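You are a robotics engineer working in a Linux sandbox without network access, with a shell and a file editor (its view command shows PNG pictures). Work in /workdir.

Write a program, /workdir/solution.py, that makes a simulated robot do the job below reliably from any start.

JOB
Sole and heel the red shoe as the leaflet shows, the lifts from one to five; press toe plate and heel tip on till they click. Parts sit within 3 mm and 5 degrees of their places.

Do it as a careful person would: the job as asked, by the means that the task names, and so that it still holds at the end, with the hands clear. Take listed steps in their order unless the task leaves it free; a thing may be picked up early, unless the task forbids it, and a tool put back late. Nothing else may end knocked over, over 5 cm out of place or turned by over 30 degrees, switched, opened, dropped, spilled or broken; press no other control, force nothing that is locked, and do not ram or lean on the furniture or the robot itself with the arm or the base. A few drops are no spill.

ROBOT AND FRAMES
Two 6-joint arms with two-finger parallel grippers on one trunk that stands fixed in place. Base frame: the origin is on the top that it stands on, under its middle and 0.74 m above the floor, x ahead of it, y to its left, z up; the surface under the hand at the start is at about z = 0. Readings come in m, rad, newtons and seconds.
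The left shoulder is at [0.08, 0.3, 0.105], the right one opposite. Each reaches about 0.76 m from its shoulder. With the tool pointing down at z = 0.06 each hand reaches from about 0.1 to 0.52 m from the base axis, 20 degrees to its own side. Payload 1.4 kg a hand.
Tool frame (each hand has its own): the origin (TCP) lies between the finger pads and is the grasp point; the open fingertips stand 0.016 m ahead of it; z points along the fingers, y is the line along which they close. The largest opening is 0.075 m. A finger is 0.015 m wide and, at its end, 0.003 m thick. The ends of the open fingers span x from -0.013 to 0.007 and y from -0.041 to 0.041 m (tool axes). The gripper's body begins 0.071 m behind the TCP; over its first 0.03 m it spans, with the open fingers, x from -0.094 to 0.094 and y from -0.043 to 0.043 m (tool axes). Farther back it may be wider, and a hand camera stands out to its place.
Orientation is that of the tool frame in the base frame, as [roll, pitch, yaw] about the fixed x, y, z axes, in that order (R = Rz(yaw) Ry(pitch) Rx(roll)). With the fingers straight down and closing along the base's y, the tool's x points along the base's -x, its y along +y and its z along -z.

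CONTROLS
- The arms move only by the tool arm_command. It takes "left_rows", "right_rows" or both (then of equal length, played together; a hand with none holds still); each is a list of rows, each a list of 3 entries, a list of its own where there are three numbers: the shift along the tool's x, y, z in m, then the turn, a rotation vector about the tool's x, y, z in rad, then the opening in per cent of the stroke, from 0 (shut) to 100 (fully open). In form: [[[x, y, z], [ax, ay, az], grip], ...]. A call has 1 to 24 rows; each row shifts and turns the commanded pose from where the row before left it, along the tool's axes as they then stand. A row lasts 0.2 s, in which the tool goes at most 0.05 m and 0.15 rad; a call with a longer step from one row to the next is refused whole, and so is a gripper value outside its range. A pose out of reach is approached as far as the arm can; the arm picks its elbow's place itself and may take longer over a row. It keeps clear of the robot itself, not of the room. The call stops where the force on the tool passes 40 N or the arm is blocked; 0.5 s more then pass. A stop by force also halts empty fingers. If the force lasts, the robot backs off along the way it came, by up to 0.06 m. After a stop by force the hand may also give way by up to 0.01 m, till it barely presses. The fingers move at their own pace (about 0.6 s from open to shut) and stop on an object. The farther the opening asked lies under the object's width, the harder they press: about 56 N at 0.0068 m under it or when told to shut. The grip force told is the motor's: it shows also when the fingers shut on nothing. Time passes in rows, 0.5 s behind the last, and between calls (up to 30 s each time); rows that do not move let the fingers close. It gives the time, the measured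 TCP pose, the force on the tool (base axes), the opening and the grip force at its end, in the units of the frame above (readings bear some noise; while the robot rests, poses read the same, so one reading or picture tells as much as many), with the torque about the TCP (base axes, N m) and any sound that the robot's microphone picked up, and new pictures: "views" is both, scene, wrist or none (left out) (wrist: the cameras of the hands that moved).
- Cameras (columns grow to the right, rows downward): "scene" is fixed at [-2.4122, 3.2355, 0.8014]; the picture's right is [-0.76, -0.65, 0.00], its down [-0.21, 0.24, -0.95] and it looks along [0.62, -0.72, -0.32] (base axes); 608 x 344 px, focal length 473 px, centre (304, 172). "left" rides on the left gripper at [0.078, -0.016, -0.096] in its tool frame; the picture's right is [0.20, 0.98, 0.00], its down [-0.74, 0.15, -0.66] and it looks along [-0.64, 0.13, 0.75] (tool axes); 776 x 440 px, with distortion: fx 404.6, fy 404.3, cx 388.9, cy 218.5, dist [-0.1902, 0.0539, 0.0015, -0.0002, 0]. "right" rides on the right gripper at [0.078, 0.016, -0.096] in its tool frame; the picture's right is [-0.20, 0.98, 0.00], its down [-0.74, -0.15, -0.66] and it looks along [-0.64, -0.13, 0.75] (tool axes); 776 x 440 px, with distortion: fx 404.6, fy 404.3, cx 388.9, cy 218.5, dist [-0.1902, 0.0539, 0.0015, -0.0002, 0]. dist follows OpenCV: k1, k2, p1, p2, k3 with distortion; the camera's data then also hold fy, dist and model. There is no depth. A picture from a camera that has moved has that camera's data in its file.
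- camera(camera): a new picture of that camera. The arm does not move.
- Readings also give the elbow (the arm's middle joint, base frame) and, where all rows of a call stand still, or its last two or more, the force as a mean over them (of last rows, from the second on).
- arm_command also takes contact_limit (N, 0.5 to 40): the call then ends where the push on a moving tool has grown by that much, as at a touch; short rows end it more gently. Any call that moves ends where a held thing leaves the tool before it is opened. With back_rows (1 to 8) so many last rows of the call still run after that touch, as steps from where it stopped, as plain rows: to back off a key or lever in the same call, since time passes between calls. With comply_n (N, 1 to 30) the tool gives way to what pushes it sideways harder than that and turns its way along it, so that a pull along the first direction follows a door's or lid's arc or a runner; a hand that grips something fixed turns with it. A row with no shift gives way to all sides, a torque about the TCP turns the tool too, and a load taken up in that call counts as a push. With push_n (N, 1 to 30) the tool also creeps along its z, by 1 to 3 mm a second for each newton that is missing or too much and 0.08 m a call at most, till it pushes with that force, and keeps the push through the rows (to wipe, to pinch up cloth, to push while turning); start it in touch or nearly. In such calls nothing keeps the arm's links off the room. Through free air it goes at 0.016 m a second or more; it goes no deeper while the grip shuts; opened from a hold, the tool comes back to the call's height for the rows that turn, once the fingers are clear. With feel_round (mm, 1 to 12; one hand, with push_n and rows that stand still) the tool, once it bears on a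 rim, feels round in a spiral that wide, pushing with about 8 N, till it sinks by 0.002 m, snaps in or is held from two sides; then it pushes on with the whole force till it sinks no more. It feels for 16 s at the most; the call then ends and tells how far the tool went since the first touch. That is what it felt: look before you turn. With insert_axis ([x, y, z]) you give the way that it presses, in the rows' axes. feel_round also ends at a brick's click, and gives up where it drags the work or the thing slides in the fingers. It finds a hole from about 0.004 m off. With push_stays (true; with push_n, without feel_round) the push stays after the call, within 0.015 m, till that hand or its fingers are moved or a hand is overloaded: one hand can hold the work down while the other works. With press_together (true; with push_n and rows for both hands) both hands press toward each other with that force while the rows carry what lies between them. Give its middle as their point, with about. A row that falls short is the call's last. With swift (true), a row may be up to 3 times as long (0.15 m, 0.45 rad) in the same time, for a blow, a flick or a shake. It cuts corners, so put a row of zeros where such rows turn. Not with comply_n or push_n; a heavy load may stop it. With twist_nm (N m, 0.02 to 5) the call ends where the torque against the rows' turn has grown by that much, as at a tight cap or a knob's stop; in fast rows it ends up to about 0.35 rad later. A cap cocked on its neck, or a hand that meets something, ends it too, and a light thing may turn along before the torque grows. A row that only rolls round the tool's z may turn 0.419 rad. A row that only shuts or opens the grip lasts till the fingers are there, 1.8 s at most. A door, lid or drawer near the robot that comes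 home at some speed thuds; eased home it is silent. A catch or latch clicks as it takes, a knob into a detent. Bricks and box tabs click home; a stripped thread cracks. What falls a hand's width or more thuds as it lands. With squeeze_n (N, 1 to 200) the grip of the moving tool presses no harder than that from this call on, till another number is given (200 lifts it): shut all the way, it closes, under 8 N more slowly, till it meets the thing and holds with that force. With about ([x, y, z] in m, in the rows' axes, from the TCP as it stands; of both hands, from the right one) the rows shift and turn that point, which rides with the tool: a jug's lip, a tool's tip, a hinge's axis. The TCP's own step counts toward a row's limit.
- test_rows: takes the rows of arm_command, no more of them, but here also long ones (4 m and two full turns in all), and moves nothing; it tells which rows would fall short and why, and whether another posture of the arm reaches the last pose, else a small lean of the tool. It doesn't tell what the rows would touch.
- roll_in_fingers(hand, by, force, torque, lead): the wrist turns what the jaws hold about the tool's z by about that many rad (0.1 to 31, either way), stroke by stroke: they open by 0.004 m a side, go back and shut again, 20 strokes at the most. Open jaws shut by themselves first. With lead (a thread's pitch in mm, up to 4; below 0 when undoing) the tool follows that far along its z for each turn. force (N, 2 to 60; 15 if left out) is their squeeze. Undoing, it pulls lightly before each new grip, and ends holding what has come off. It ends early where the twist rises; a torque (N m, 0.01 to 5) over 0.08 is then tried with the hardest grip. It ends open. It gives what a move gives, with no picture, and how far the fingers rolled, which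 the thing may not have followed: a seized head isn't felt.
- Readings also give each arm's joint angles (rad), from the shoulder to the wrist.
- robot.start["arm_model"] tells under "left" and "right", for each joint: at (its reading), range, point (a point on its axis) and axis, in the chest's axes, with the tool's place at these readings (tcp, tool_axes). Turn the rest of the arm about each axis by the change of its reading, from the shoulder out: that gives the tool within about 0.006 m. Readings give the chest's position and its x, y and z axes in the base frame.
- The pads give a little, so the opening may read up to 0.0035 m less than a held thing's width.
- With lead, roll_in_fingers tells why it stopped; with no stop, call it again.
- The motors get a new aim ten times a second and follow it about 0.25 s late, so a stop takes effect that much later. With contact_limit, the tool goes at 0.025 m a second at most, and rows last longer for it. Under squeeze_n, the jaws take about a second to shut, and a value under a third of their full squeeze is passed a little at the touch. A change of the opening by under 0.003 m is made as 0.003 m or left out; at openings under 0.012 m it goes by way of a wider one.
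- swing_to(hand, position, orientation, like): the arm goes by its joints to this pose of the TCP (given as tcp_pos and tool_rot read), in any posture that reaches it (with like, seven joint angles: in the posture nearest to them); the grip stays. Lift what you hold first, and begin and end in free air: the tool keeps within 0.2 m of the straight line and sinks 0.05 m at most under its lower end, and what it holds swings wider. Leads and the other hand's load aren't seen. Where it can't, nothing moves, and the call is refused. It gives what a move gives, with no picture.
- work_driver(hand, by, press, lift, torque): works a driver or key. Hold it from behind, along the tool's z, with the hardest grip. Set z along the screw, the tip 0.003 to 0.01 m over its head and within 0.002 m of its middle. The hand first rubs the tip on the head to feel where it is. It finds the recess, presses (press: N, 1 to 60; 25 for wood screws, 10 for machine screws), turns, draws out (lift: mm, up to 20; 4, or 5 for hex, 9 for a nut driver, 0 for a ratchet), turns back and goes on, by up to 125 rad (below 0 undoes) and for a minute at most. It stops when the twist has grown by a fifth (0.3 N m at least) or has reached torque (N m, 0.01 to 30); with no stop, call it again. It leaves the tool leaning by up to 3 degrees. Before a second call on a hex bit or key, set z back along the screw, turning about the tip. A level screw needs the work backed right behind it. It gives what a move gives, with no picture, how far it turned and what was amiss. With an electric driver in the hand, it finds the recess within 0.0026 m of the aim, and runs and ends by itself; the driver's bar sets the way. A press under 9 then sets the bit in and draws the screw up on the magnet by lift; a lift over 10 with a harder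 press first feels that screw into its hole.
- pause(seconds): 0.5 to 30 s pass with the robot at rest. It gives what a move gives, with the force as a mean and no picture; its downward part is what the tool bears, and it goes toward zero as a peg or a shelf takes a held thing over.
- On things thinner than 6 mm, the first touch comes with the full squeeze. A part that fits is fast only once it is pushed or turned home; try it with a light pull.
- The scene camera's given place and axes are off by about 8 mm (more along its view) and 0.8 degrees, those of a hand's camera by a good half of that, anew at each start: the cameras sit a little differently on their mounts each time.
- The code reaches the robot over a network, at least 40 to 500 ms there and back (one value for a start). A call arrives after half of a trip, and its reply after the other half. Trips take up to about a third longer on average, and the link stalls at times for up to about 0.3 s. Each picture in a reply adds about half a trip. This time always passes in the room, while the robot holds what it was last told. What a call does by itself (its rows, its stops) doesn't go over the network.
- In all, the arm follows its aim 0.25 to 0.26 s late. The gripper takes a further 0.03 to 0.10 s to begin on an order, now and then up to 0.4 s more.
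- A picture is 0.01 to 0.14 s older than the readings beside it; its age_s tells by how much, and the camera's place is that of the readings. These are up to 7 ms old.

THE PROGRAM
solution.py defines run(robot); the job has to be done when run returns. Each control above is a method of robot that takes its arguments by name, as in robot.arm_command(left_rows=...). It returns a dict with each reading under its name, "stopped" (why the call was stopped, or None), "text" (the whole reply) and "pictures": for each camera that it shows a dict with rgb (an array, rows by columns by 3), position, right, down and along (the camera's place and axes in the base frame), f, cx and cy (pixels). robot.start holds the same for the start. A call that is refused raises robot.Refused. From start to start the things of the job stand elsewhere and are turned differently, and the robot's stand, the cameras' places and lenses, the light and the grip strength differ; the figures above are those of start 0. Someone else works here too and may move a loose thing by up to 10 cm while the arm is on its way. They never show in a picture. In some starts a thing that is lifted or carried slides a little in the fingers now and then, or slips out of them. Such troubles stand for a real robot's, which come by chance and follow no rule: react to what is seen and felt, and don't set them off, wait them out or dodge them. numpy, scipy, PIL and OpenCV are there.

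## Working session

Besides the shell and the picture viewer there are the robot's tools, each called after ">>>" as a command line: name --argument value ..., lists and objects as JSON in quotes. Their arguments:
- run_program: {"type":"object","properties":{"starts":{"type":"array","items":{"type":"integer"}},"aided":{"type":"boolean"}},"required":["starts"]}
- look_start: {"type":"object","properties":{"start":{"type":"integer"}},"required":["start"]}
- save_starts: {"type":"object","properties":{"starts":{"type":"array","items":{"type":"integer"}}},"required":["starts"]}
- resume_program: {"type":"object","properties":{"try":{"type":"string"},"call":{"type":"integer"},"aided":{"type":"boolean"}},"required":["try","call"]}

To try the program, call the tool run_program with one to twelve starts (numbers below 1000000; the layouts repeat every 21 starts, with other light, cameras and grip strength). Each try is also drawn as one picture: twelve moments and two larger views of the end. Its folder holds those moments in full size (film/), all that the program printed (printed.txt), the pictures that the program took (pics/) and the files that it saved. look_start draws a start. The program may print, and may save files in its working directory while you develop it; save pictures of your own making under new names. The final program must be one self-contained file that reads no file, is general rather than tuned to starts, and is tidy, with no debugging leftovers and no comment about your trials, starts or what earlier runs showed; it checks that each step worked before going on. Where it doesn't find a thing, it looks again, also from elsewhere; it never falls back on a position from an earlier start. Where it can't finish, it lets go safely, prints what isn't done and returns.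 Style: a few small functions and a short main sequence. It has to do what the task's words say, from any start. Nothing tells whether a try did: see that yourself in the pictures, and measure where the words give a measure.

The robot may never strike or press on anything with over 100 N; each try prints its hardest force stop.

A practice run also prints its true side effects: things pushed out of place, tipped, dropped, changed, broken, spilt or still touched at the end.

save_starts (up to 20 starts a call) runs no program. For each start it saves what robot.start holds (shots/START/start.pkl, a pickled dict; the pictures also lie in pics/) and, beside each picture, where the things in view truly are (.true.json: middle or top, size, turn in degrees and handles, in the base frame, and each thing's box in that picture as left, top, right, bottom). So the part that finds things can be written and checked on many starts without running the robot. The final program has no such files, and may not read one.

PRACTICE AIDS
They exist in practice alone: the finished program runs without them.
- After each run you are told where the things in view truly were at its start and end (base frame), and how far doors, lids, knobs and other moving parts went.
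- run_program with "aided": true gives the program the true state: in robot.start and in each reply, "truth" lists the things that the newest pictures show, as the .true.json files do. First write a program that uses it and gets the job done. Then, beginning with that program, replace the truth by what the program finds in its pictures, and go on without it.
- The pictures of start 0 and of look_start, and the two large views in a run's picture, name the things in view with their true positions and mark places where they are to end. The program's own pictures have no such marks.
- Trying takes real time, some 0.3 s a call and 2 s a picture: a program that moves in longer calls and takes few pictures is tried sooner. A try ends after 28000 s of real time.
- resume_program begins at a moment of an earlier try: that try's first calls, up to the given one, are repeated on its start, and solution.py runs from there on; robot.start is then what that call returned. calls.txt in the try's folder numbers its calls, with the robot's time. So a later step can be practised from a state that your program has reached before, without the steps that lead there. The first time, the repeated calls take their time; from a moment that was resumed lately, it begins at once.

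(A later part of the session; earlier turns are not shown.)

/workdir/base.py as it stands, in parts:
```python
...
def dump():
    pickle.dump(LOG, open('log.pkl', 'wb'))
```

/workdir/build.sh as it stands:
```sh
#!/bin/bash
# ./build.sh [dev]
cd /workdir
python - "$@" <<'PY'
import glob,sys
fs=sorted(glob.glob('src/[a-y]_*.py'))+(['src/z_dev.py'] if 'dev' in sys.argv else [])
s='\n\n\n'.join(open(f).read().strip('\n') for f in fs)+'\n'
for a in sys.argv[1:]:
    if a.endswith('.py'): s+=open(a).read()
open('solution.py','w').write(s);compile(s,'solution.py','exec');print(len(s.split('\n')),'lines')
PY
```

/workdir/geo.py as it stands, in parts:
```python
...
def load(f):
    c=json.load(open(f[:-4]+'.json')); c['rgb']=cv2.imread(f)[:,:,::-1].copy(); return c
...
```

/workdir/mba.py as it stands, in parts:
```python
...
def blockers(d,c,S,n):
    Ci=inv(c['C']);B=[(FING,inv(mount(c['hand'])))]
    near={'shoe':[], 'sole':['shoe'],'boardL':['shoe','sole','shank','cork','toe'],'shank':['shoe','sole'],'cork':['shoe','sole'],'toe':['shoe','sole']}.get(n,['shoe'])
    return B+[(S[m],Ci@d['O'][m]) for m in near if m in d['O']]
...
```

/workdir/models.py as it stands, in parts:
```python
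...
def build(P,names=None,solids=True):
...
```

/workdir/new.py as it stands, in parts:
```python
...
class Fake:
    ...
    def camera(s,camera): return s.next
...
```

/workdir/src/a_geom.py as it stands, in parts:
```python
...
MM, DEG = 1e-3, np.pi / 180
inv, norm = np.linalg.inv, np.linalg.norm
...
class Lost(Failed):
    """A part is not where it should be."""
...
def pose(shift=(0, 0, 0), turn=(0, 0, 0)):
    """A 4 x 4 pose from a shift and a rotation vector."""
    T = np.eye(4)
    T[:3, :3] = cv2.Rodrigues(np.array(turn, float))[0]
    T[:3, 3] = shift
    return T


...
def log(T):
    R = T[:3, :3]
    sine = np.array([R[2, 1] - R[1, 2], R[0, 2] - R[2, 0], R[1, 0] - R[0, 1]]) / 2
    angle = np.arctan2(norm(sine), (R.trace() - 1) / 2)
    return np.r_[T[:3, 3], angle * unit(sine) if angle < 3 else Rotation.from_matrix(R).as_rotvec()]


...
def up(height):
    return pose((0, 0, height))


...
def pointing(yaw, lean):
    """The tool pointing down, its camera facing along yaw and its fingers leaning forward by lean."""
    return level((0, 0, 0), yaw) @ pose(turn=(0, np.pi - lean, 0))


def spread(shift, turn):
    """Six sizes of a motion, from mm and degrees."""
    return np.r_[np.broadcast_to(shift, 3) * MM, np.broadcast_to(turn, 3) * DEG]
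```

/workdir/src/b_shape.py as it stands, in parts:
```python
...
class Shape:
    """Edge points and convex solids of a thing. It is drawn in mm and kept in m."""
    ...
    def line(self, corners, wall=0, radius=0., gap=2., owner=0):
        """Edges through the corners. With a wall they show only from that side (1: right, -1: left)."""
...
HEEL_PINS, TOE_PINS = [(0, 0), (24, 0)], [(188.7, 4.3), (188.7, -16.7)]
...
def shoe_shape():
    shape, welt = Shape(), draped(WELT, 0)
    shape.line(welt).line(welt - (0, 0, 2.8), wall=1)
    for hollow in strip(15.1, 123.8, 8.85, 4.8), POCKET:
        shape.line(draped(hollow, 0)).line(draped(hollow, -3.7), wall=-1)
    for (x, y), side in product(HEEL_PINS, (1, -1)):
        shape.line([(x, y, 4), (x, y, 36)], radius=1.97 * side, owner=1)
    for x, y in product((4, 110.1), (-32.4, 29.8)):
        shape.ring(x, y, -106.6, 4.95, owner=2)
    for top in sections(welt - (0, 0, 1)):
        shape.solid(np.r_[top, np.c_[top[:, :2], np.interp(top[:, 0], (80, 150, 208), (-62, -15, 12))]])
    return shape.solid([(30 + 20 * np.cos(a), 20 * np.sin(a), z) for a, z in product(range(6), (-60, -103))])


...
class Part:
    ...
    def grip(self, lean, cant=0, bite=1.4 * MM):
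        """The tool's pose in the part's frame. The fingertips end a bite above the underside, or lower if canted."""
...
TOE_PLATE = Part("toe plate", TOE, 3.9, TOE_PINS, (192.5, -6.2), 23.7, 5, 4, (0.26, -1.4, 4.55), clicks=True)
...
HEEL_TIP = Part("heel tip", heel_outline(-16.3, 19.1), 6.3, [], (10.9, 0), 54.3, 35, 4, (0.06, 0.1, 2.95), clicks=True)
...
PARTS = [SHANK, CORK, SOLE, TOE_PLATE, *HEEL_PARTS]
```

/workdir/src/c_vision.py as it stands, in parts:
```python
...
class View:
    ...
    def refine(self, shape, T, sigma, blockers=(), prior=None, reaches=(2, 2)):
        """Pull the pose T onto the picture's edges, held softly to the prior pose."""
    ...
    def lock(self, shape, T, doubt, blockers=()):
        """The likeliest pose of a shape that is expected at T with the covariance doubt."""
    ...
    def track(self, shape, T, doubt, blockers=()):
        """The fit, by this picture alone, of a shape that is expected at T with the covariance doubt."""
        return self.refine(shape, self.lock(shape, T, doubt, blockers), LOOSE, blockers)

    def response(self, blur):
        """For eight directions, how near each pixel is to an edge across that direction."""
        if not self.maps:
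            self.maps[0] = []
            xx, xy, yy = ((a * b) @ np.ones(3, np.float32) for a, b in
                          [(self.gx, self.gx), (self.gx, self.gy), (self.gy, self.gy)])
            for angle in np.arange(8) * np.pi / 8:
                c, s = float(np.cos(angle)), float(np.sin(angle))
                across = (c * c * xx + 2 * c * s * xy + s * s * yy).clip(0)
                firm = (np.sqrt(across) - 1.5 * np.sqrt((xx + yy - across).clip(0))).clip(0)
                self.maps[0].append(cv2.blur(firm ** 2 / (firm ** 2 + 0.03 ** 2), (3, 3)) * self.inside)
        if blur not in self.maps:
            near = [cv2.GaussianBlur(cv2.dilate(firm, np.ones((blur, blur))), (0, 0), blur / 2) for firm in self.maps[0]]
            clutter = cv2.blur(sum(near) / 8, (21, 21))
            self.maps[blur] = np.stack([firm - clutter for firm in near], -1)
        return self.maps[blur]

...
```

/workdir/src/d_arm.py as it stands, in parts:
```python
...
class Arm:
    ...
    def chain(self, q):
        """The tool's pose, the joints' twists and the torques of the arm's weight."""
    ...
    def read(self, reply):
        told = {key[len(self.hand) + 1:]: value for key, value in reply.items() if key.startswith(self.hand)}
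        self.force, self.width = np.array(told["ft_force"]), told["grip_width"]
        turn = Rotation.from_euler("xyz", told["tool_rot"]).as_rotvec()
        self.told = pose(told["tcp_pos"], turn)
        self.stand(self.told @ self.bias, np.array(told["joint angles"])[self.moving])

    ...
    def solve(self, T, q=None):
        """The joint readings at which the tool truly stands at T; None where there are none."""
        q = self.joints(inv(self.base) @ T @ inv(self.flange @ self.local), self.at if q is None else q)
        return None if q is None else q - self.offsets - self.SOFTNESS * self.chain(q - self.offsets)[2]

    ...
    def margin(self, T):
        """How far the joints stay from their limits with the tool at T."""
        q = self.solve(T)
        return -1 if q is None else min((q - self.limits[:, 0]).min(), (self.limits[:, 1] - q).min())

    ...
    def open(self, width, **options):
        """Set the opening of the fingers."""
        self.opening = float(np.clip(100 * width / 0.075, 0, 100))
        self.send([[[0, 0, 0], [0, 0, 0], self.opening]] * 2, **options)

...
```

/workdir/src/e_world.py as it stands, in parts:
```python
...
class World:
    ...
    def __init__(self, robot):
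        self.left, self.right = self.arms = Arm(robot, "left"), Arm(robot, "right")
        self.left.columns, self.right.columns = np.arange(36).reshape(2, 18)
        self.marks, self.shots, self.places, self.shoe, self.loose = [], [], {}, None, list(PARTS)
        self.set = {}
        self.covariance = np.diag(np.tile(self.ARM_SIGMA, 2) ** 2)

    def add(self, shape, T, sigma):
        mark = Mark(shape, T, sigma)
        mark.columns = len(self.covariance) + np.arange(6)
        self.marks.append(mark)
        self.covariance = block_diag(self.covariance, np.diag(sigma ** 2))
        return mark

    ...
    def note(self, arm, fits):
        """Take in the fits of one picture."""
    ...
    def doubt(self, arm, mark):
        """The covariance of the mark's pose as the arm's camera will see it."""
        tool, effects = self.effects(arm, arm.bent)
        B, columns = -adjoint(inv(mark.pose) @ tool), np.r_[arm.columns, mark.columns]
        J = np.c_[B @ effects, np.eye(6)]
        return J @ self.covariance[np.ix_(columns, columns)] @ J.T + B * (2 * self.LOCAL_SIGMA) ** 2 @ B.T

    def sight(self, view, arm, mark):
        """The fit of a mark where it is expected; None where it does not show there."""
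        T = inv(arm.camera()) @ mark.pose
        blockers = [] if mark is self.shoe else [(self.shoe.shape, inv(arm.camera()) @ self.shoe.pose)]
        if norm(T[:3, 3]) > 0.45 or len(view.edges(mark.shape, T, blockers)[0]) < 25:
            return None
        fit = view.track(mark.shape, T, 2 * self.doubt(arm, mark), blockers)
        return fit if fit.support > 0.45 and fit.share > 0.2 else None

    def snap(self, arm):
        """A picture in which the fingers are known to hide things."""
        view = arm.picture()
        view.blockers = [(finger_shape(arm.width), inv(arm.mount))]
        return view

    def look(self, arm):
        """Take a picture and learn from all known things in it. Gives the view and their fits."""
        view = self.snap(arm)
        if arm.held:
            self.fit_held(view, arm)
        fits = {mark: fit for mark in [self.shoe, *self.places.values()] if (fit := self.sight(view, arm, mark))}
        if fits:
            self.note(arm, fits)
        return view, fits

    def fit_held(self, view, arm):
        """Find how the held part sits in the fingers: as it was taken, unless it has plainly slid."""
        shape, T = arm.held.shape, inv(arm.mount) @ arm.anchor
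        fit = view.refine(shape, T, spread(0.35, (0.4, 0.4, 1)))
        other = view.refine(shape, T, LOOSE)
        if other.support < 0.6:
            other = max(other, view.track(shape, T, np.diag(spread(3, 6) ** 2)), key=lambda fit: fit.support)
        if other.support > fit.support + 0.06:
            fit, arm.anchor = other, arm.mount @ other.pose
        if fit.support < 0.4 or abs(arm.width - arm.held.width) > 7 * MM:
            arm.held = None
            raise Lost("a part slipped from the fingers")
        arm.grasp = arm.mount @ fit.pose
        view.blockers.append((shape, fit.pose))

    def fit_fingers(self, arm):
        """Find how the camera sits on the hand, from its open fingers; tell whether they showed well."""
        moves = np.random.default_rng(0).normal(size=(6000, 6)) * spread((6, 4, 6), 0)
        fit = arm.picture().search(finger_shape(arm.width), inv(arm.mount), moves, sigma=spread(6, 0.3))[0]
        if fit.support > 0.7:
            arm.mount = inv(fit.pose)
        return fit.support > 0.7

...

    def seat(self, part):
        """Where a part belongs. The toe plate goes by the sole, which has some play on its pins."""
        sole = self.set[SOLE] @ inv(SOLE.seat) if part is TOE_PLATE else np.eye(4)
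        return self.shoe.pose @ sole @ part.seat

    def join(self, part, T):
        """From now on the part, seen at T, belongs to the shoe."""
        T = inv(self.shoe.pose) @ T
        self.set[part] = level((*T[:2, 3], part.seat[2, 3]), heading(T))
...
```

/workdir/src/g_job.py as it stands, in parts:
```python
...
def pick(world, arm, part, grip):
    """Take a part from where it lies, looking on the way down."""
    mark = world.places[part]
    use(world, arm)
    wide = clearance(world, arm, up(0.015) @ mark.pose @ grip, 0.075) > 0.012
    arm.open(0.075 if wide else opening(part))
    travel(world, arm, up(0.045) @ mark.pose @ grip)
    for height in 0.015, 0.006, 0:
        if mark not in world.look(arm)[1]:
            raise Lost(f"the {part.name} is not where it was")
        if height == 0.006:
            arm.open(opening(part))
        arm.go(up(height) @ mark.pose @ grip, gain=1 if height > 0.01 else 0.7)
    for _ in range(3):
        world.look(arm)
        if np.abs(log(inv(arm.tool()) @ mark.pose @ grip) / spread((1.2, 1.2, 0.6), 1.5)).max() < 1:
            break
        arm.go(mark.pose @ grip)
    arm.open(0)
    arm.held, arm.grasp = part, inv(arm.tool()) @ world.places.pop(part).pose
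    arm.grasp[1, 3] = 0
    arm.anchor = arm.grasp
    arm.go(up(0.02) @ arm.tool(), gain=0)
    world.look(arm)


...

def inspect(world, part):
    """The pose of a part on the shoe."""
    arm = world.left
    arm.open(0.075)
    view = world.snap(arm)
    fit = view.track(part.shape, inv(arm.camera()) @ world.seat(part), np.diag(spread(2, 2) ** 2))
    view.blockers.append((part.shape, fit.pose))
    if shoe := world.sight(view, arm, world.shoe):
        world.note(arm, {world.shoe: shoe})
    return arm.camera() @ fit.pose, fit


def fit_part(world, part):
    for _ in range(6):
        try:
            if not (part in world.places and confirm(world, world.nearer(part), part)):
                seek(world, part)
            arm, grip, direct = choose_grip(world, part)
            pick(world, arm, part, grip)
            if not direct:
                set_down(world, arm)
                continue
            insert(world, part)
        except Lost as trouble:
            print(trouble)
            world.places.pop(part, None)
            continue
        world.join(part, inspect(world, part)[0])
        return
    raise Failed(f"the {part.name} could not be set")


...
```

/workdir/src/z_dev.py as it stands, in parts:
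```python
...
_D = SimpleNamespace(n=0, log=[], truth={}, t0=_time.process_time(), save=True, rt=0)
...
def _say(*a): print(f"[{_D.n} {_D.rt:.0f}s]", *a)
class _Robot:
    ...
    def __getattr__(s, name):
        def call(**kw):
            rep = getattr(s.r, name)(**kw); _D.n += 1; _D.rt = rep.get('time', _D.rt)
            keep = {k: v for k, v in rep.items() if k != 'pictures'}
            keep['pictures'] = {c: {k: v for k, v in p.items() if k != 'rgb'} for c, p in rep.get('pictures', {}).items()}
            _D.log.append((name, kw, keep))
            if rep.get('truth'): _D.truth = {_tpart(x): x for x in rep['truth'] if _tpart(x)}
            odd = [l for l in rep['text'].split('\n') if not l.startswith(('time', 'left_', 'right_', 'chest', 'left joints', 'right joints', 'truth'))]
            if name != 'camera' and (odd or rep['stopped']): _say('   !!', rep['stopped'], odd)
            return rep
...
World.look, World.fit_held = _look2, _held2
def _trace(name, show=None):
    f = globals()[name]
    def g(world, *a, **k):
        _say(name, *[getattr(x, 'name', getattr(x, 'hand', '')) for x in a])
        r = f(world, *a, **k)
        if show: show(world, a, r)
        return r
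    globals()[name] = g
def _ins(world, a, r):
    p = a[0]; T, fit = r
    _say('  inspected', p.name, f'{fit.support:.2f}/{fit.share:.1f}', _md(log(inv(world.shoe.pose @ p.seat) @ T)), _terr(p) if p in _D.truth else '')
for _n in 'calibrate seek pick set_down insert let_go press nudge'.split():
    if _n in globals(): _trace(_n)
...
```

```bash
cd /workdir; cat > ed.py <<'E'
def sub(f,a,b):
    f='/workdir/src/'+f;s=open(f).read(); assert s.count(a)==1,(f,a,s.count(a)); open(f,'w').write(s.replace(a,b))
def between(f,a,b,new):
    f='/workdir/src/'+f;s=open(f).read();i=s.index(a);j=len(s) if b is None else s.index(b,i);open(f,'w').write(s[:i]+new+s[j:])
E
python - <<'E'
from ed import *
between('e_world.py','    def seat(self',None,'''    def seat(self, part):
        return self.shoe.pose @ part.seat

    def join(self, part):
        """From now on the part belongs to the shoe."""
        self.shoe.shape.add(part.shape, part.seat)
        self.loose.remove(part)
''')
sub('e_world.py','''        self.set = {}
''','')
between('e_world.py','    def fit_held','    def fit_fingers','''    def fit_held(self, view, arm):
        """Find how the held part sits in the fingers: as it was taken, unless it has plainly slid."""
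        shape = arm.held.shape
        fit, moved = view.check(shape, inv(arm.mount) @ arm.anchor, spread(0.35, (0.4, 0.4, 1)), spread(2, 4))
        if fit.support < 0.4 or abs(arm.width - arm.held.width) > 8 * MM:
            arm.held = None
            raise Lost("a part slipped from the fingers")
        arm.grasp = arm.mount @ fit.pose
        arm.anchor = arm.grasp if moved else arm.anchor
        view.blockers.append((shape, fit.pose))

''')
sub('c_vision.py','''    def response(''','''    def check(self, shape, T, tight, wide):
        """The fit of a shape that ought to be at T, and whether it plainly is elsewhere."""
        near, far = (self.refine(shape, self.lock(shape, T, np.diag(sigma ** 2)), sigma, prior=T) for sigma in (tight, wide))
        return (far, True) if far.support > near.support + 0.08 else (near, False)

    def response(''')
sub('e_world.py','''        if fits:
            self.note(arm, fits)
        return view, fits''','''        if fits:
            self.note(arm, fits)
        else:
            arm.local = np.eye(4)
        return view, fits''')
sub('e_world.py','fit.support > 0.45 and fit.share > 0.2','fit.support > 0.5 and fit.share > 0.2')
sub('b_shape.py','''    for (x, y), side in product(HEEL_PINS, (1, -1)):
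        shape.line([(x, y, 4), (x, y, 36)], radius=1.97 * side, owner=1)
''','''    for (pins, foot, top, radius), side in product([(HEEL_PINS, 4, 36, 1.97), (TOE_PINS, 37, 41, 1.6)], (1, -1)):
        for x, y in pins:
            shape.line([(x, y, foot), (x, y, top)], radius=radius * side, owner=1)
''')
between('g_job.py','def inspect','def fit_part','''def inspect(world, part):
    """The fit of a part on the shoe, and whether it is off its seat."""
    arm = world.left
    arm.open(0.075)
    view = world.snap(arm)
    whole = Shape().add(world.shoe.shape, np.eye(4)).add(part.shape, part.seat)
    fit = view.track(whole, inv(arm.camera()) @ world.shoe.pose, 2 * world.doubt(arm, world.shoe))
    if fit.support > 0.55:
        world.note(arm, {world.shoe: fit})
    fit, off = view.check(part.shape, inv(arm.camera()) @ world.seat(part), spread((0.5, 0.5, 0.3), (0.3, 0.3, 1)), spread(2, 4))
    return arm.camera() @ fit.pose, fit, off


''')
sub('g_job.py','world.join(part, inspect(world, part)[0])','inspect(world, part)\n        world.join(part)')
sub('g_job.py','''    arm.open(0)
''','''    arm.open(0, squeeze_n=10 if part is HEEL_TIP else 200)
''')
sub('z_dev.py','''    p = a[0]; T, fit = r
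    _say('  inspected', p.name, ''','''    p = a[0]; T, fit, off = r
    _say('  inspected', p.name, off, ''')
sub('z_dev.py','''            odd = [l for l in rep['text'].split('\\n') if not l.startswith(('time',''','''            odd = [l for l in rep['text'].split('\\n') if not l.startswith(('stopped in', 'time',''')
sub('z_dev.py',"rep['stopped'], odd)","str(rep['stopped'])[:75], odd)")
sub('z_dev.py','''        _say(name, *[getattr''','''        if name in ('insert', 'pick', 'fit_part') and _D.save: _snap(world, f'state_{_D.n}_{name}.pkl')
        _say(name, *[getattr''')
sub('z_dev.py','''def _trace(''','''class _P(_pickle.Pickler):
    def persistent_id(s, o):
        if isinstance(o, _Robot): return ('robot', 0)
        if isinstance(o, Part): return ('part', PARTS.index(o))
        if isinstance(o, type) and globals().get(o.__name__) is o: return ('cls', o.__name__)
def _snap(world, f):
    with open(f, 'wb') as h: _P(h, 4).dump(world)
def _load(robot, data):
    import io
    class U(_pickle.Unpickler):
        def persistent_load(s, k): return robot if k[0] == 'robot' else PARTS[k[1]] if k[0] == 'part' else globals()[k[1]]
    return U(io.BytesIO(data)).load()
def _trace(''')
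sub('z_dev.py',"'calibrate seek pick","'calibrate fit_part seek pick")
E
cat > res.sh <<'E'
#!/bin/bash
# ./res.sh statefile ex.py : dev build that resumes from a saved world; ex.py defines _go(world)
cd /workdir
python - "$1" <<'PY'
import sys,base64,zlib
d=base64.b64encode(zlib.compress(open(sys.argv[1],'rb').read())).decode()
open('tmp/_state.py','w').write(f'''
import base64 as _b, zlib as _z
def _run(robot):
    _go(_load(robot, _z.decompress(_b.b64decode("{d}"))))
''')
PY
./build.sh dev tmp/_state.py $2
E
chmod +x res.sh; ./build.sh dev
```

```text
1261 lines
```

>>> run_program --starts '[2]' --aided true

```text
start 2: the program ran to its end; ended at 312 s after 253 calls; force stops 0; side effects: none; picture: runs/012_start2/film.png
truly, at the start (base frame, m): shank middle [0.297, 0.48, 0.039], turned -102.0 degrees; leather sole middle [0.393, 0.405, 0.04], turned -102.0 degrees; heel lift middle [0.44, -0.192, 0.023], turned -98.0 degrees; heel lift middle [0.368, -0.09, 0.023], turned -98.0 degrees; heel lift middle [0.536, -0.113, 0.023], turned -98.0 degrees; heel lift middle [0.355, -0.183, 0.023], turned -98.0 degrees; heel lift middle [0.452, -0.103, 0.023], turned -98.0 degrees; rubber heel tip middle [0.524, -0.206, 0.023], turned -98.0 degrees; parts board middle [0.335, 0.418, 0.027], turned -102.0 degrees; parts board middle [0.445, -0.151, 0.01], turned -98.0 degrees; leaflet middle [0.612, 0.226, 0.133], turned -89.0 degrees
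truly, at the end (base frame, m): leather sole middle [0.339, 0.115, 0.139], turned -90.0 degrees; heel lift middle [0.44, -0.192, 0.023], turned -98.0 degrees; heel lift middle [0.368, -0.09, 0.023], turned -98.0 degrees; heel lift middle [0.536, -0.113, 0.023], turned -98.0 degrees; heel lift middle [0.355, -0.183, 0.023], turned -98.0 degrees; heel lift middle [0.452, -0.103, 0.023], turned -98.0 degrees; toe plate middle [0.263, 0.317, 0.022], turned -102.0 degrees; rubber heel tip middle [0.524, -0.206, 0.023], turned -98.0 degrees; parts board middle [0.335, 0.418, 0.027], turned -102.0 degrees; parts board middle [0.445, -0.151, 0.01], turned -98.0 degrees; leaflet middle [0.612, 0.226, 0.133], turned -89.0 degrees
01 m and 0.017 rad)"]
[221 278s]   look l toepl:0.82/1.2 loc [0.1 0.3 0. ] F [0.7 0.6 1.3] 
[222 280s]    !! None ["left hand out of reach, approached as far as the arm can: row 1 (row 1: the arm would meet the robot's body; short by 0.009 m and 0.017 rad)"]
[223 280s]   look l toepl:0.82/1.2 loc [0.1 0.2 0. ] F [0.6 0.2 1.9] 
[224 281s]    !! None ["left hand out of reach, approached as far as the arm can: row 1 (row 1: the arm would meet the robot's body; short by 0.009 m and 0.017 rad)"]
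[225 281s]   look l toepl:0.82/1.2 loc [0.1 0.2 0. ] F [0.5 0.9 2. ] 
[226 282s]    !! None ["left hand out of reach, approached as far as the arm can: row 1 (row 1: the arm would meet the robot's body; short by 0.01 m and 0.017 rad)"]
[229 285s]   held LOST width 0.0
a part slipped from the fingers
[229 285s] seek toe plate
[231 287s]   look l shoe:0.67/0.6 loc [-0.   0.   0.2] F [-4.   0.6 -2.4] 
[233 290s]   look l shoe:0.58/0.3 toepl:0.79/1.0 loc [ 0.2 -0.2  0.2] F [ 2.9 -1.2  0.8] 
[233 290s] choose_grip toe plate
[233 290s]   grip left tilt 21 True at [ 255.7  313.2   20.2   -0.     0.1 -102.1]
[233 290s] pick left toe plate 
[236 294s]   look l shoe:0.68/0.2 toepl:0.84/1.2 loc [-0.  -0.2  0.1] F [ 1.6 -1.1  2.4] 
[238 296s]   look l toepl:0.82/1.2 loc [-0.1  0.1 -0. ] F [0.6 0.1 1. ] 
[241 299s]   look l shoe:0.53/0.4 toepl:0.81/1.2 loc [-0.   0.5  0.1] F [-0.3  0.9  0.9] 
[242 301s]    !! None ["left hand out of reach, approached as far as the arm can: row 1 (row 1: the arm would meet the robot's body; short by 0.006 m and 0.0 rad)"]
[243 301s]   look l shoe:0.53/0.4 toepl:0.83/1.2 loc [-0.1  0.4  0. ] F [0.  0.6 1.4] 
[244 302s]    !! None ["left hand out of reach, approached as far as the arm can: row 1 (row 1: the arm would meet the robot's body; short by 0.006 m and 0.0 rad)"]
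[245 302s]   look l shoe:0.52/0.4 toepl:0.81/1.2 loc [-0.1  0.4  0. ] F [-0.9  0.9  1.2] 
[246 304s]    !! None ["left hand out of reach, approached as far as the arm can: row 1 (row 1: the arm would meet the robot's body; short by 0.006 m and 0.0 rad)"]
[247 304s]   look l shoe:0.53/0.4 toepl:0.81/1.2 loc [-0.1  0.3  0. ] F [-1.1  0.   1.1] 
[248 305s]    !! None ["left hand out of reach, approached as far as the arm can: row 1 (row 1: the arm would meet the robot's body; short by 0.005 m and 0.0 rad)"]
[251 308s]   held LOST width 0.0
a part slipped from the fingers
Stopped: the toe plate could not be set. Not done: toe plate, lift 1, lift 2, lift 3, lift 4, lift 5, heel tip.
cpu 33
```

```bash
cd /workdir; sed -n 11,105p runs/012_start2/printed.txt | cut -c1-200
```

```text
[24 52s] seek shank
[26 53s]   look l shoe:0.79/0.4 loc [-0.1 -0.1 -0.1] F [-0.7  1.3  2.1] 
[28 59s]   look l shank:0.87/1.1 loc [0.2 0.  0.1] F [-4.6 -2.1 -1.7] 
[28 59s] choose_grip shank
[28 59s]   grip left tilt 15 True at [ 291.7  485.9   30.4    0.2   -0.1 -102.1]
[28 59s] pick left shank 
[31 62s]   look l shank:0.92/0.9 loc [-0.  -0.1 -0. ] F [-3.8 -4.5 -1.5] 
[33 64s]   look l shank:0.89/0.9 loc [-0.1 -0.2 -0.1] F [-0.3  0.9  0.8] 
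[36 67s]   look l shank:0.86/0.9 loc [ 0.1 -0.6  0.1] F [0.7 0.7 1.2] 
[38 69s]   look l shank:0.84/0.9 loc [-0.  -0.4  0. ] F [1.9 1.  1.2] 
[41 72s]   held 0.81/0.7 moved [ 0.3  0.2 -0.2 -0.  -0.1  0. ] w 0.015
[41 72s]   look l  loc [0. 0. 0.] F [ 0.1  0.3 -2. ] 
[41 72s] insert shank
[43 77s]   look l shoe:0.86/0.3 corkf:0.61/0.5 loc [-0.2 -0.  -0.2] F [-3.3  1.  -3.2]  seat [-2.   0.3 61.9  0.5  0.1  0.1] T[-2.4 -1.4 61.3] yaw 0 tilt 0
[45 79s]   look l shoe:0.82/0.3 corkf:0.55/0.5 loc [-0.2 -0.  -0.3] F [ 1.2 -0.2  1.2]  seat [-0.2 -1.1 52.1 -0.5 -0.1 -0.1] T[-0.4 -2.4 50.3] yaw 0 tilt 1
[47 80s]   look l shoe:0.80/0.3 corkf:0.53/0.4 loc [-0.2  0.  -0.3] F [3.4 0.2 2.8]  seat [-0.3 -0.5 44.1 -0.9 -0.2 -0.2] T[-0.4 -1.4 42.3] yaw 0 tilt 1
[49 82s]   look l shoe:0.80/0.3 loc [-0.1  0.  -0.3] F [ 2.2 -0.1  1.1]  seat [ 0.3 -0.1 37.5 -0.2 -0.4 -0. ] T[ 0.6 -1.4 35.3] yaw 0 tilt 0
[51 86s]   held 0.80/0.6 moved [ 0.  -0.2 -0.2  0.1  0.3 -0. ] w 0.015
[51 86s]   look l shoe:0.79/0.4 loc [ 0.  -0.  -0.2] F [ 1.6 -1.   2.1]  seat [ 0.3 -0.7  7.2 -0.1  0.   0.2] T[ 0.6 -1.4  5.3] yaw 0 tilt 0
[52 88s]    !! stopped in row 4 (left hand): the force on the tool changed by as much as w []
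[53 88s]   look l shoe:0.77/0.4 loc [ 0.  -0.  -0.2] F [-1.5  0.9 -1.8]  seat [ 0.5 -0.7  5.7 -0.2 -0.   0.1] T[ 0.6 -1.4  3.3] yaw 0 tilt 0
[53 88s] let_go left
[55 91s] inspect shank
[57 92s]   inspected shank False 0.91/0.9 [-0.1 -0.3 -0.   0.   0.  -0.2] [-0.4 -0.4  0.3] yaw 0 tilt 0
[57 92s] fit_part cork filler
[59 97s]   look l corkf:0.71/1.3 toepl:0.76/1.2 loc [ 0.2 -0.2  0.1] F [0.5 0.  1.8] 
[59 97s] choose_grip cork filler
[59 97s]   grip left tilt 15 True at [ 267.9  371.9   20.2   -0.3   -0.1 -102.1]
[59 97s] pick left cork filler 
[62 103s]   look l shoe:0.59/0.4 corkf:0.70/1.3 toepl:0.71/1.1 loc [-0.3 -0.   0.3] F [-0.1  0.2  2.1] 
[64 104s]   look l corkf:0.84/1.3 toepl:0.83/1.2 loc [-0.1  0.3  0.3] F [ 0.3 -1.1  2.5] 
[67 107s]   look l corkf:0.85/1.3 toepl:0.85/1.3 loc [-0.1  0.2  0.2] F [-0.9 -1.   2.3] 
[69 109s]   look l corkf:0.88/1.3 toepl:0.88/1.3 loc [-0.2  0.4  0.1] F [-0.4  0.6  1.5] 
[72 112s]   held 0.81/1.0 moved [ 0.   0.4  0.3 -0.1 -0.  -0. ] w 0.0486
[72 112s]   look l shoe:0.68/0.3 toepl:0.87/1.3 loc [-0.1  0.   0.2] F [-0.3 -0.5 -2. ] 
[72 112s] insert cork filler
[74 118s]   look l shoe:0.70/1.4 loc [ 0.  -0.3  0.3] F [-5.   4.5 -3.9]  seat [ 2.1 -1.2 23.1 -0.2 -0.8 -0.8] T[ 2.2 -2.4 23. ] yaw -1 tilt 0
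[76 120s]   look l shoe:0.67/1.4 loc [-0.1 -0.3  0.3] F [ 2.  -1.4  1.8]  seat [-1.  -1.1 11.1 -0.2  0.3  0. ] T[-0.8 -2.4 11. ] yaw 0 tilt 1
[78 121s]   look l shoe:0.68/1.4 loc [-0.1 -0.2  0.2] F [ 2.7 -2.2  2.2]  seat [-0.9 -1.3  4.5 -0.3  0.4  0.2] T[-0.8 -2.4  5. ] yaw 0 tilt 1
[80 123s]   look l shoe:0.66/1.4 loc [-0.1 -0.3  0.2] F [ 1.6 -1.1  0.3]  seat [ 0.1 -0.3  5.7  0.2 -0.1  0.2] T[ 0.2 -1.4  6. ] yaw 0 tilt 0
[82 125s]   look l shoe:0.67/1.4 loc [-0.2 -0.4  0. ] F [ 2.1 -4.2  8.5]  seat [ 0.   0.1  3.9  0.6 -0.4  0.2] T[ 0.2 -1.4  5. ] yaw 0 tilt 1
[82 125s] let_go left
[84 128s] inspect cork filler
[86 129s]   inspected cork filler False 0.74/1.3 [ 0.1  0.4 -0.2 -0.3 -0.1  0.4] [ 0.2 -0.4  0. ] yaw 0 tilt 0
[86 129s] fit_part sole
[86 129s] seek sole
[88 134s]   look l shoe:0.78/0.5 toepl:0.77/1.2 loc [ 0.4 -0.3 -0. ] F [-0.1 -0.3  1.2] 
[90 137s]   look l  loc [0. 0. 0.] F [-4.7 -1.6 -2.5] 
[92 140s]   look l sole:0.90/0.7 loc [-0.1 -0.2 -0.2] F [-5.9 -1.7 -1.1] 
[92 140s] choose_grip sole
[92 140s]   grip left tilt 15 True at [ 396.7  434.2   27.    -0.1    0.2 -101.8]
[92 140s] pick left sole 
[95 143s]   look l sole:0.88/0.6 loc [-0.1  0.  -0.1] F [-5.4 -3.8 -1.5] 
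[97 145s]   look l sole:0.83/0.6 loc [ 0.1 -0.4  0.1] F [0.4 0.  0.9] 
[100 148s]   look l sole:0.80/0.6 loc [ 0.1 -0.2 -0. ] F [-1.4 -0.5  0.2] 
[102 150s]   look l sole:0.80/0.6 loc [ 0.1 -0.2  0.1] F [0.4 1.  1.5] 
[105 153s]   held 0.70/0.5 moved [ 0.3  0.  -0.4  0.2 -0.  -0.4] w 0.0524
[105 153s]   look l  loc [0. 0. 0.] F [ 0.7 -0.5 -2.1] 
[105 153s] insert sole
[107 158s]   look l toepl:0.77/0.5 loc [-0.   0.1 -0.1] F [-3.7  0.6 -2.9]  seat [ 1.1 -0.7 57.6  0.4  0.4  0.1] T[ 1.1 -1.7 57.8] yaw 0 tilt 0
[109 160s]   look l toepl:0.78/0.6 loc [ 0.   0.1 -0. ] F [ 1.6 -1.2  1.6]  seat [-0.7 -0.7 46.5 -0.5  0.2  0.3] T[ 0.1 -1.7 46.8] yaw 0 tilt 1
[111 162s]   look l toepl:0.76/0.7 loc [-0.   0.1 -0.1] F [1.5 0.2 0.6]  seat [-0.3  0.1 41.2 -0.4  0.2  0.1] T[ 0.1 -1.7 40.8] yaw 0 tilt 1
[113 164s]   held 0.82/0.5 moved [-0.7 -0.   0.1  0.5  5.1  0.2] w 0.0524
[113 164s]   look l toepl:0.77/0.6 loc [-0.  0. -0.] F [ 3.1 -1.   3.4]  seat [-0.1 -0.5 35.9  0.4  4.6  0. ] T[ 1.1 -1.7 33.8] yaw 0 tilt 5
[115 167s]   held 0.78/0.5 moved [ 0.   0.  -0.   0.1  0.8  0. ] w 0.0524
[115 167s]   look l toepl:0.66/0.7 loc [-0.1  0.1 -0.1] F [-0.1 -0.1  2.5]  seat [0.3 0.6 8.6 0.1 0.6 0.1] T[0.1 0.3 8.8] yaw 0 tilt 1
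[117 170s]   held 0.76/0.5 moved [ 0.   0.  -0.  -0.  -0.3 -0. ] w 0.0524
[117 170s]   look l toepl:0.56/0.5 loc [ 0.   0.1 -0. ] F [0.  0.  0.3]  seat [-0.3  1.   0.9  0.1 -0.2  0.1] T[0.1 0.3 0.8] yaw 0 tilt 1
[117 170s] let_go left
[119 173s] inspect sole
[121 175s]   inspected sole False 0.83/0.6 [-0.2  0.5  0.   0.   0.   0.2] [0.1 0.3 0.8] yaw 0 tilt 0
[121 175s] fit_part toe plate
[123 180s]   look l shoe:0.66/0.3 toepl:0.83/1.3 loc [ 0.3 -0.4  0.2] F [ 0.4 -0.3  1.3] 
[123 180s] choose_grip toe plate
[123 180s]   grip left tilt 21 True at [ 255.6  313.1   20.4   -0.1   -0.  -102. ]
[123 180s] pick left toe plate 
[126 184s]   look l shoe:0.67/0.2 toepl:0.84/1.2 loc [-0.3 -0.3  0.1] F [ 0.8 -1.4  1.6] 
[128 186s]   look l toepl:0.82/1.2 loc [-0.1 -0.2  0.1] F [-0.4 -1.1  2. ] 
[131 188s]   look l shoe:0.54/0.4 toepl:0.84/1.2 loc [-0.3  0.1  0.1] F [ 0.3 -0.9  2.1] 
[132 190s]    !! None ["left hand out of reach, approached as far as the arm can: row 1 (row 1: the arm would meet the robot's body; short by 0.006 m and 0.0 rad)"]
[133 190s]   look l shoe:0.53/0.4 toepl:0.82/1.2 loc [-0.2 -0.1  0.2] F [-0.6 -1.4  1.6] 
[134 191s]    !! None ["left hand out of reach, approached as far as the arm can: row 1 (row 1: the arm would meet the robot's body; short by 0.006 m and 0.0 rad)"]
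[135 191s]   look l shoe:0.54/0.4 toepl:0.82/1.2 loc [-0.2 -0.1  0.2] F [-0.9 -0.6  1.3] 
[136 193s]    !! None ["left hand out of reach, approached as far as the arm can: row 1 (row 1: the arm would meet the robot's body; short by 0.005 m and 0.0 rad)"]
[137 193s]   look l shoe:0.52/0.4 toepl:0.83/1.2 loc [-0.1 -0.2  0.2] F [ 0.  -0.8  0.8] 
[138 194s]    !! None ["left hand out of reach, approached as far as the arm can: row 1 (row 1: the arm would meet the robot's body; short by 0.006 m and 0.0 rad)"]
[141 197s]   held LOST width 0.0
a part slipped from the fingers
[141 197s] seek toe plate
[143 199s]   look l shoe:0.68/0.6 loc [-0.1  0.1  0.2] F [-2.3 -0.4 -2.9] 
[145 202s]   look l shoe:0.59/0.3 toepl:0.77/1.0 loc [ 0.1 -0.3  0.1] F [ 2.7 -0.1  1.9] 
[145 202s] choose_grip toe plate
[145 202s]   grip left tilt 21 True at [ 255.8  313.1   20.     0.     0.  -102.2]
[145 202s] pick left toe plate 
[148 206s]   look l shoe:0.68/0.2 toepl:0.84/1.2 loc [-0.1 -0.1  0.1] F [ 1.4 -1.1  1.6] 
```

```bash
cd /workdir; ls runs/012_start2/*.pkl; sed -n 120,126p runs/012_start2/calls.txt | cut -c1-200; cat > ex4.py <<'E'
def _go(world):
    arm = world.left; part = TOE_PLATE; rest = world.places[part].pose
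    import time
    def test(*Ts):
        way = [arm.aim] + [arm.chain(arm.solve(T))[0] for T in Ts]
        steps = [log(inv(a) @ b) for a, b in zip(way, way[1:])]
        return arm.robot.r.test_rows(left_rows=[[s[:3].tolist(), s[3:].tolist(), 50] for s in steps])
    for lean in (5, 10, 15, 18, 21, 24, 28):
        G = rest @ part.grip(lean * DEG)
        rep = test(up(.045) @ G, up(.015) @ G, G)
        print(lean, round(arm.margin(G), 2), arm.solve(G), {k: v for k, v in rep.items() if k != 'pictures'})
    import pickle
    out = []
    rng = np.random.default_rng(0)
    for k in range(260):
        pan, lean, yaw, z, cant = rng.uniform(-40, 70) * DEG, rng.uniform(0, 32) * DEG, rng.uniform(-30, 30) * DEG, rng.uniform(.015, .06), 0
        if k % 3 == 0: yaw += rng.uniform(-90, 90) * DEG
        Ts = [pose(arm.points[0] * (1, 1, 0) + (r * np.cos(pan), r * np.sin(pan), z)) @ pointing(yaw, lean) for r in np.arange(.27, .09, -.008)]
        Ts = [up(.05) @ Ts[0]] + Ts
        ok = [arm.margin(T) > 0.01 for T in Ts]; n = ok.index(False) if False in ok else len(ok)
        if n < 3: continue
        try: rep = test(*Ts[:n])
        except Exception as e: print(e); continue
        out.append(([arm.solve(T) for T in Ts[:n]], rep['text']))
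    pickle.dump(out, open('self.pkl', 'wb'))
E
./res.sh runs/012_start2/state_123_pick.pkl ex4.py
```

```text
runs/012_start2/log.pkl
runs/012_start2/state_105_insert.pkl
runs/012_start2/state_121_fit_part.pkl
runs/012_start2/state_123_pick.pkl
runs/012_start2/state_145_pick.pkl
runs/012_start2/state_167_pick.pkl
runs/012_start2/state_189_pick.pkl
runs/012_start2/state_211_pick.pkl
runs/012_start2/state_233_pick.pkl
runs/012_start2/state_24_fit_part.pkl
runs/012_start2/state_28_pick.pkl
runs/012_start2/state_41_insert.pkl
runs/012_start2/state_57_fit_part.pkl
runs/012_start2/state_59_pick.pkl
runs/012_start2/state_72_insert.pkl
runs/012_start2/state_86_fit_part.pkl
runs/012_start2/state_92_pick.pkl
120 174.7 s arm_command
121 174.9 s camera
122 180.0 s arm_command
123 180.3 s camera
124 181.7 s arm_command
125 183.8 s arm_command
126 184.0 s camera
1290 lines
```

>>> resume_program --try "012_start2" --call 123 --aided true

```text
start 2: the program ran to its end; ended at 279 s after 264 calls; force stops 0; side effects: none; picture: runs/013_start2/film.png
truly, at the start (base frame, m): shank middle [0.297, 0.48, 0.039], turned -102.0 degrees; leather sole middle [0.393, 0.405, 0.04], turned -102.0 degrees; heel lift middle [0.44, -0.192, 0.023], turned -98.0 degrees; heel lift middle [0.368, -0.09, 0.023], turned -98.0 degrees; heel lift middle [0.536, -0.113, 0.023], turned -98.0 degrees; heel lift middle [0.355, -0.183, 0.023], turned -98.0 degrees; heel lift middle [0.452, -0.103, 0.023], turned -98.0 degrees; rubber heel tip middle [0.524, -0.206, 0.023], turned -98.0 degrees; parts board middle [0.335, 0.418, 0.027], turned -102.0 degrees; parts board middle [0.445, -0.151, 0.01], turned -98.0 degrees; leaflet middle [0.612, 0.226, 0.133], turned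 -89.0 degrees
truly, at the end (base frame, m): leather sole middle [0.339, 0.115, 0.139], turned -90.0 degrees; heel lift middle [0.44, -0.192, 0.023], turned -98.0 degrees; heel lift middle [0.368, -0.09, 0.023], turned -98.0 degrees; heel lift middle [0.536, -0.113, 0.023], turned -98.0 degrees; heel lift middle [0.355, -0.183, 0.023], turned -98.0 degrees; heel lift middle [0.452, -0.103, 0.023], turned -98.0 degrees; toe plate middle [0.263, 0.317, 0.022], turned -102.0 degrees; rubber heel tip middle [0.524, -0.206, 0.023], turned -98.0 degrees; parts board middle [0.335, 0.418, 0.027], turned -102.0 degrees; parts board middle [0.445, -0.151, 0.01], turned -98.0 degrees; leaflet middle [0.612, 0.226, 0.133], turned -89.0 degrees
size': [0.26, 0.23, 0.054], 'yaw': -102.0, 'tilt': 0, 'foot_top_z': [0.0, 0.054]}, {'name': 'parts board', 'centre': [0.445, -0.151, 0.01], 'size': [0.176, 0.25, 0.02], 'yaw': -98.0, 'tilt': 0, 'foot_top_z': [0.0, 0.02]}, {'name': 'leaflet', 'centre': [0.612, 0.226, 0.133], 'size': [0.42, 0.193, 0.265], 'yaw': -89.0, 'tilt': 0, 'foot_top_z': [0.0, 0.265]}]}
28 0.45 [-0.15 -0.6   2.61  0.63  1.43 -0.37] {'stopped': None, 'text': "left hand would fall short: row 2, 3 (row 2: the arm would meet the robot's body; short by 0.024 m and 0.0 rad; no clear posture reaches the last pose from here; it does with the tool turned by [-0.227, 0.07, -0.122] rad about the base axes)", 'left hand would fall short': "row 2, 3 (row 2: the arm would meet the robot's body; short by 0.024 m and 0.0 rad; no clear posture reaches the last pose from here; it does with the tool turned by [-0.227, 0.07, -0.122] rad about the base axes)", 'truth': [{'name': 'leather sole', 'centre': [0.339, 0.115, 0.139], 'size': [0.23, 0.078, 0.039], 'yaw': -90.0, 'tilt': 0, 'foot_top_z':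 [0.119, 0.158]}, {'name': 'heel lift', 'centre': [0.44, -0.192, 0.023], 'size': [0.061, 0.05, 0.006], 'yaw': -98.0, 'tilt': 0, 'foot_top_z': [0.02, 0.026]}, {'name': 'heel lift', 'centre': [0.368, -0.09, 0.023], 'size': [0.059, 0.048, 0.006], 'yaw': -98.0, 'tilt': 0, 'foot_top_z': [0.02, 0.026]}, {'name': 'heel lift', 'centre': [0.536, -0.113, 0.023], 'size': [0.058, 0.046, 0.006], 'yaw': -98.0, 'tilt': 0, 'foot_top_z': [0.02, 0.026]}, {'name': 'heel lift', 'centre': [0.355, -0.183, 0.023], 'size': [0.057, 0.043, 0.006], 'yaw': -98.0, 'tilt': 0, 'foot_top_z': [0.02, 0.026]}, {'name': 'heel lift', 'centre': [0.452, -0.103, 0.023], 'size': [0.056, 0.041, 0.006], 'yaw': -98.0, 'tilt': 0, 'foot_top_z': [0.02, 0.026]}, {'name': 'toe plate', 'centre': [0.263, 0.317, 0.022], 'size': [0.024, 0.054, 0.004], 'yaw': -102.0, 'tilt': 0, 'foot_top_z': [0.02, 0.024]}, {'name': 'rubber heel tip', 'centre': [0.524, -0.206, 0.023], 'size': [0.055, 0.038, 0.006], 'yaw': -98.0, 'tilt': 0, 'foot_top_z': [0.02, 0.027]}, {'name': 'parts board', 'centre': [0.335, 0.418, 0.027], 'size': [0.26, 0.23, 0.054], 'yaw': -102.0, 'tilt': 0, 'foot_top_z': [0.0, 0.054]}, {'name': 'parts board', 'centre': [0.445, -0.151, 0.01], 'size': [0.176, 0.25, 0.02], 'yaw': -98.0, 'tilt': 0, 'foot_top_z': [0.0, 0.02]}, {'name': 'leaflet', 'centre': [0.612, 0.226, 0.133], 'size': [0.42, 0.193, 0.265], 'yaw': -89.0, 'tilt': 0, 'foot_top_z': [0.0, 0.265]}]}
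cpu 39
```

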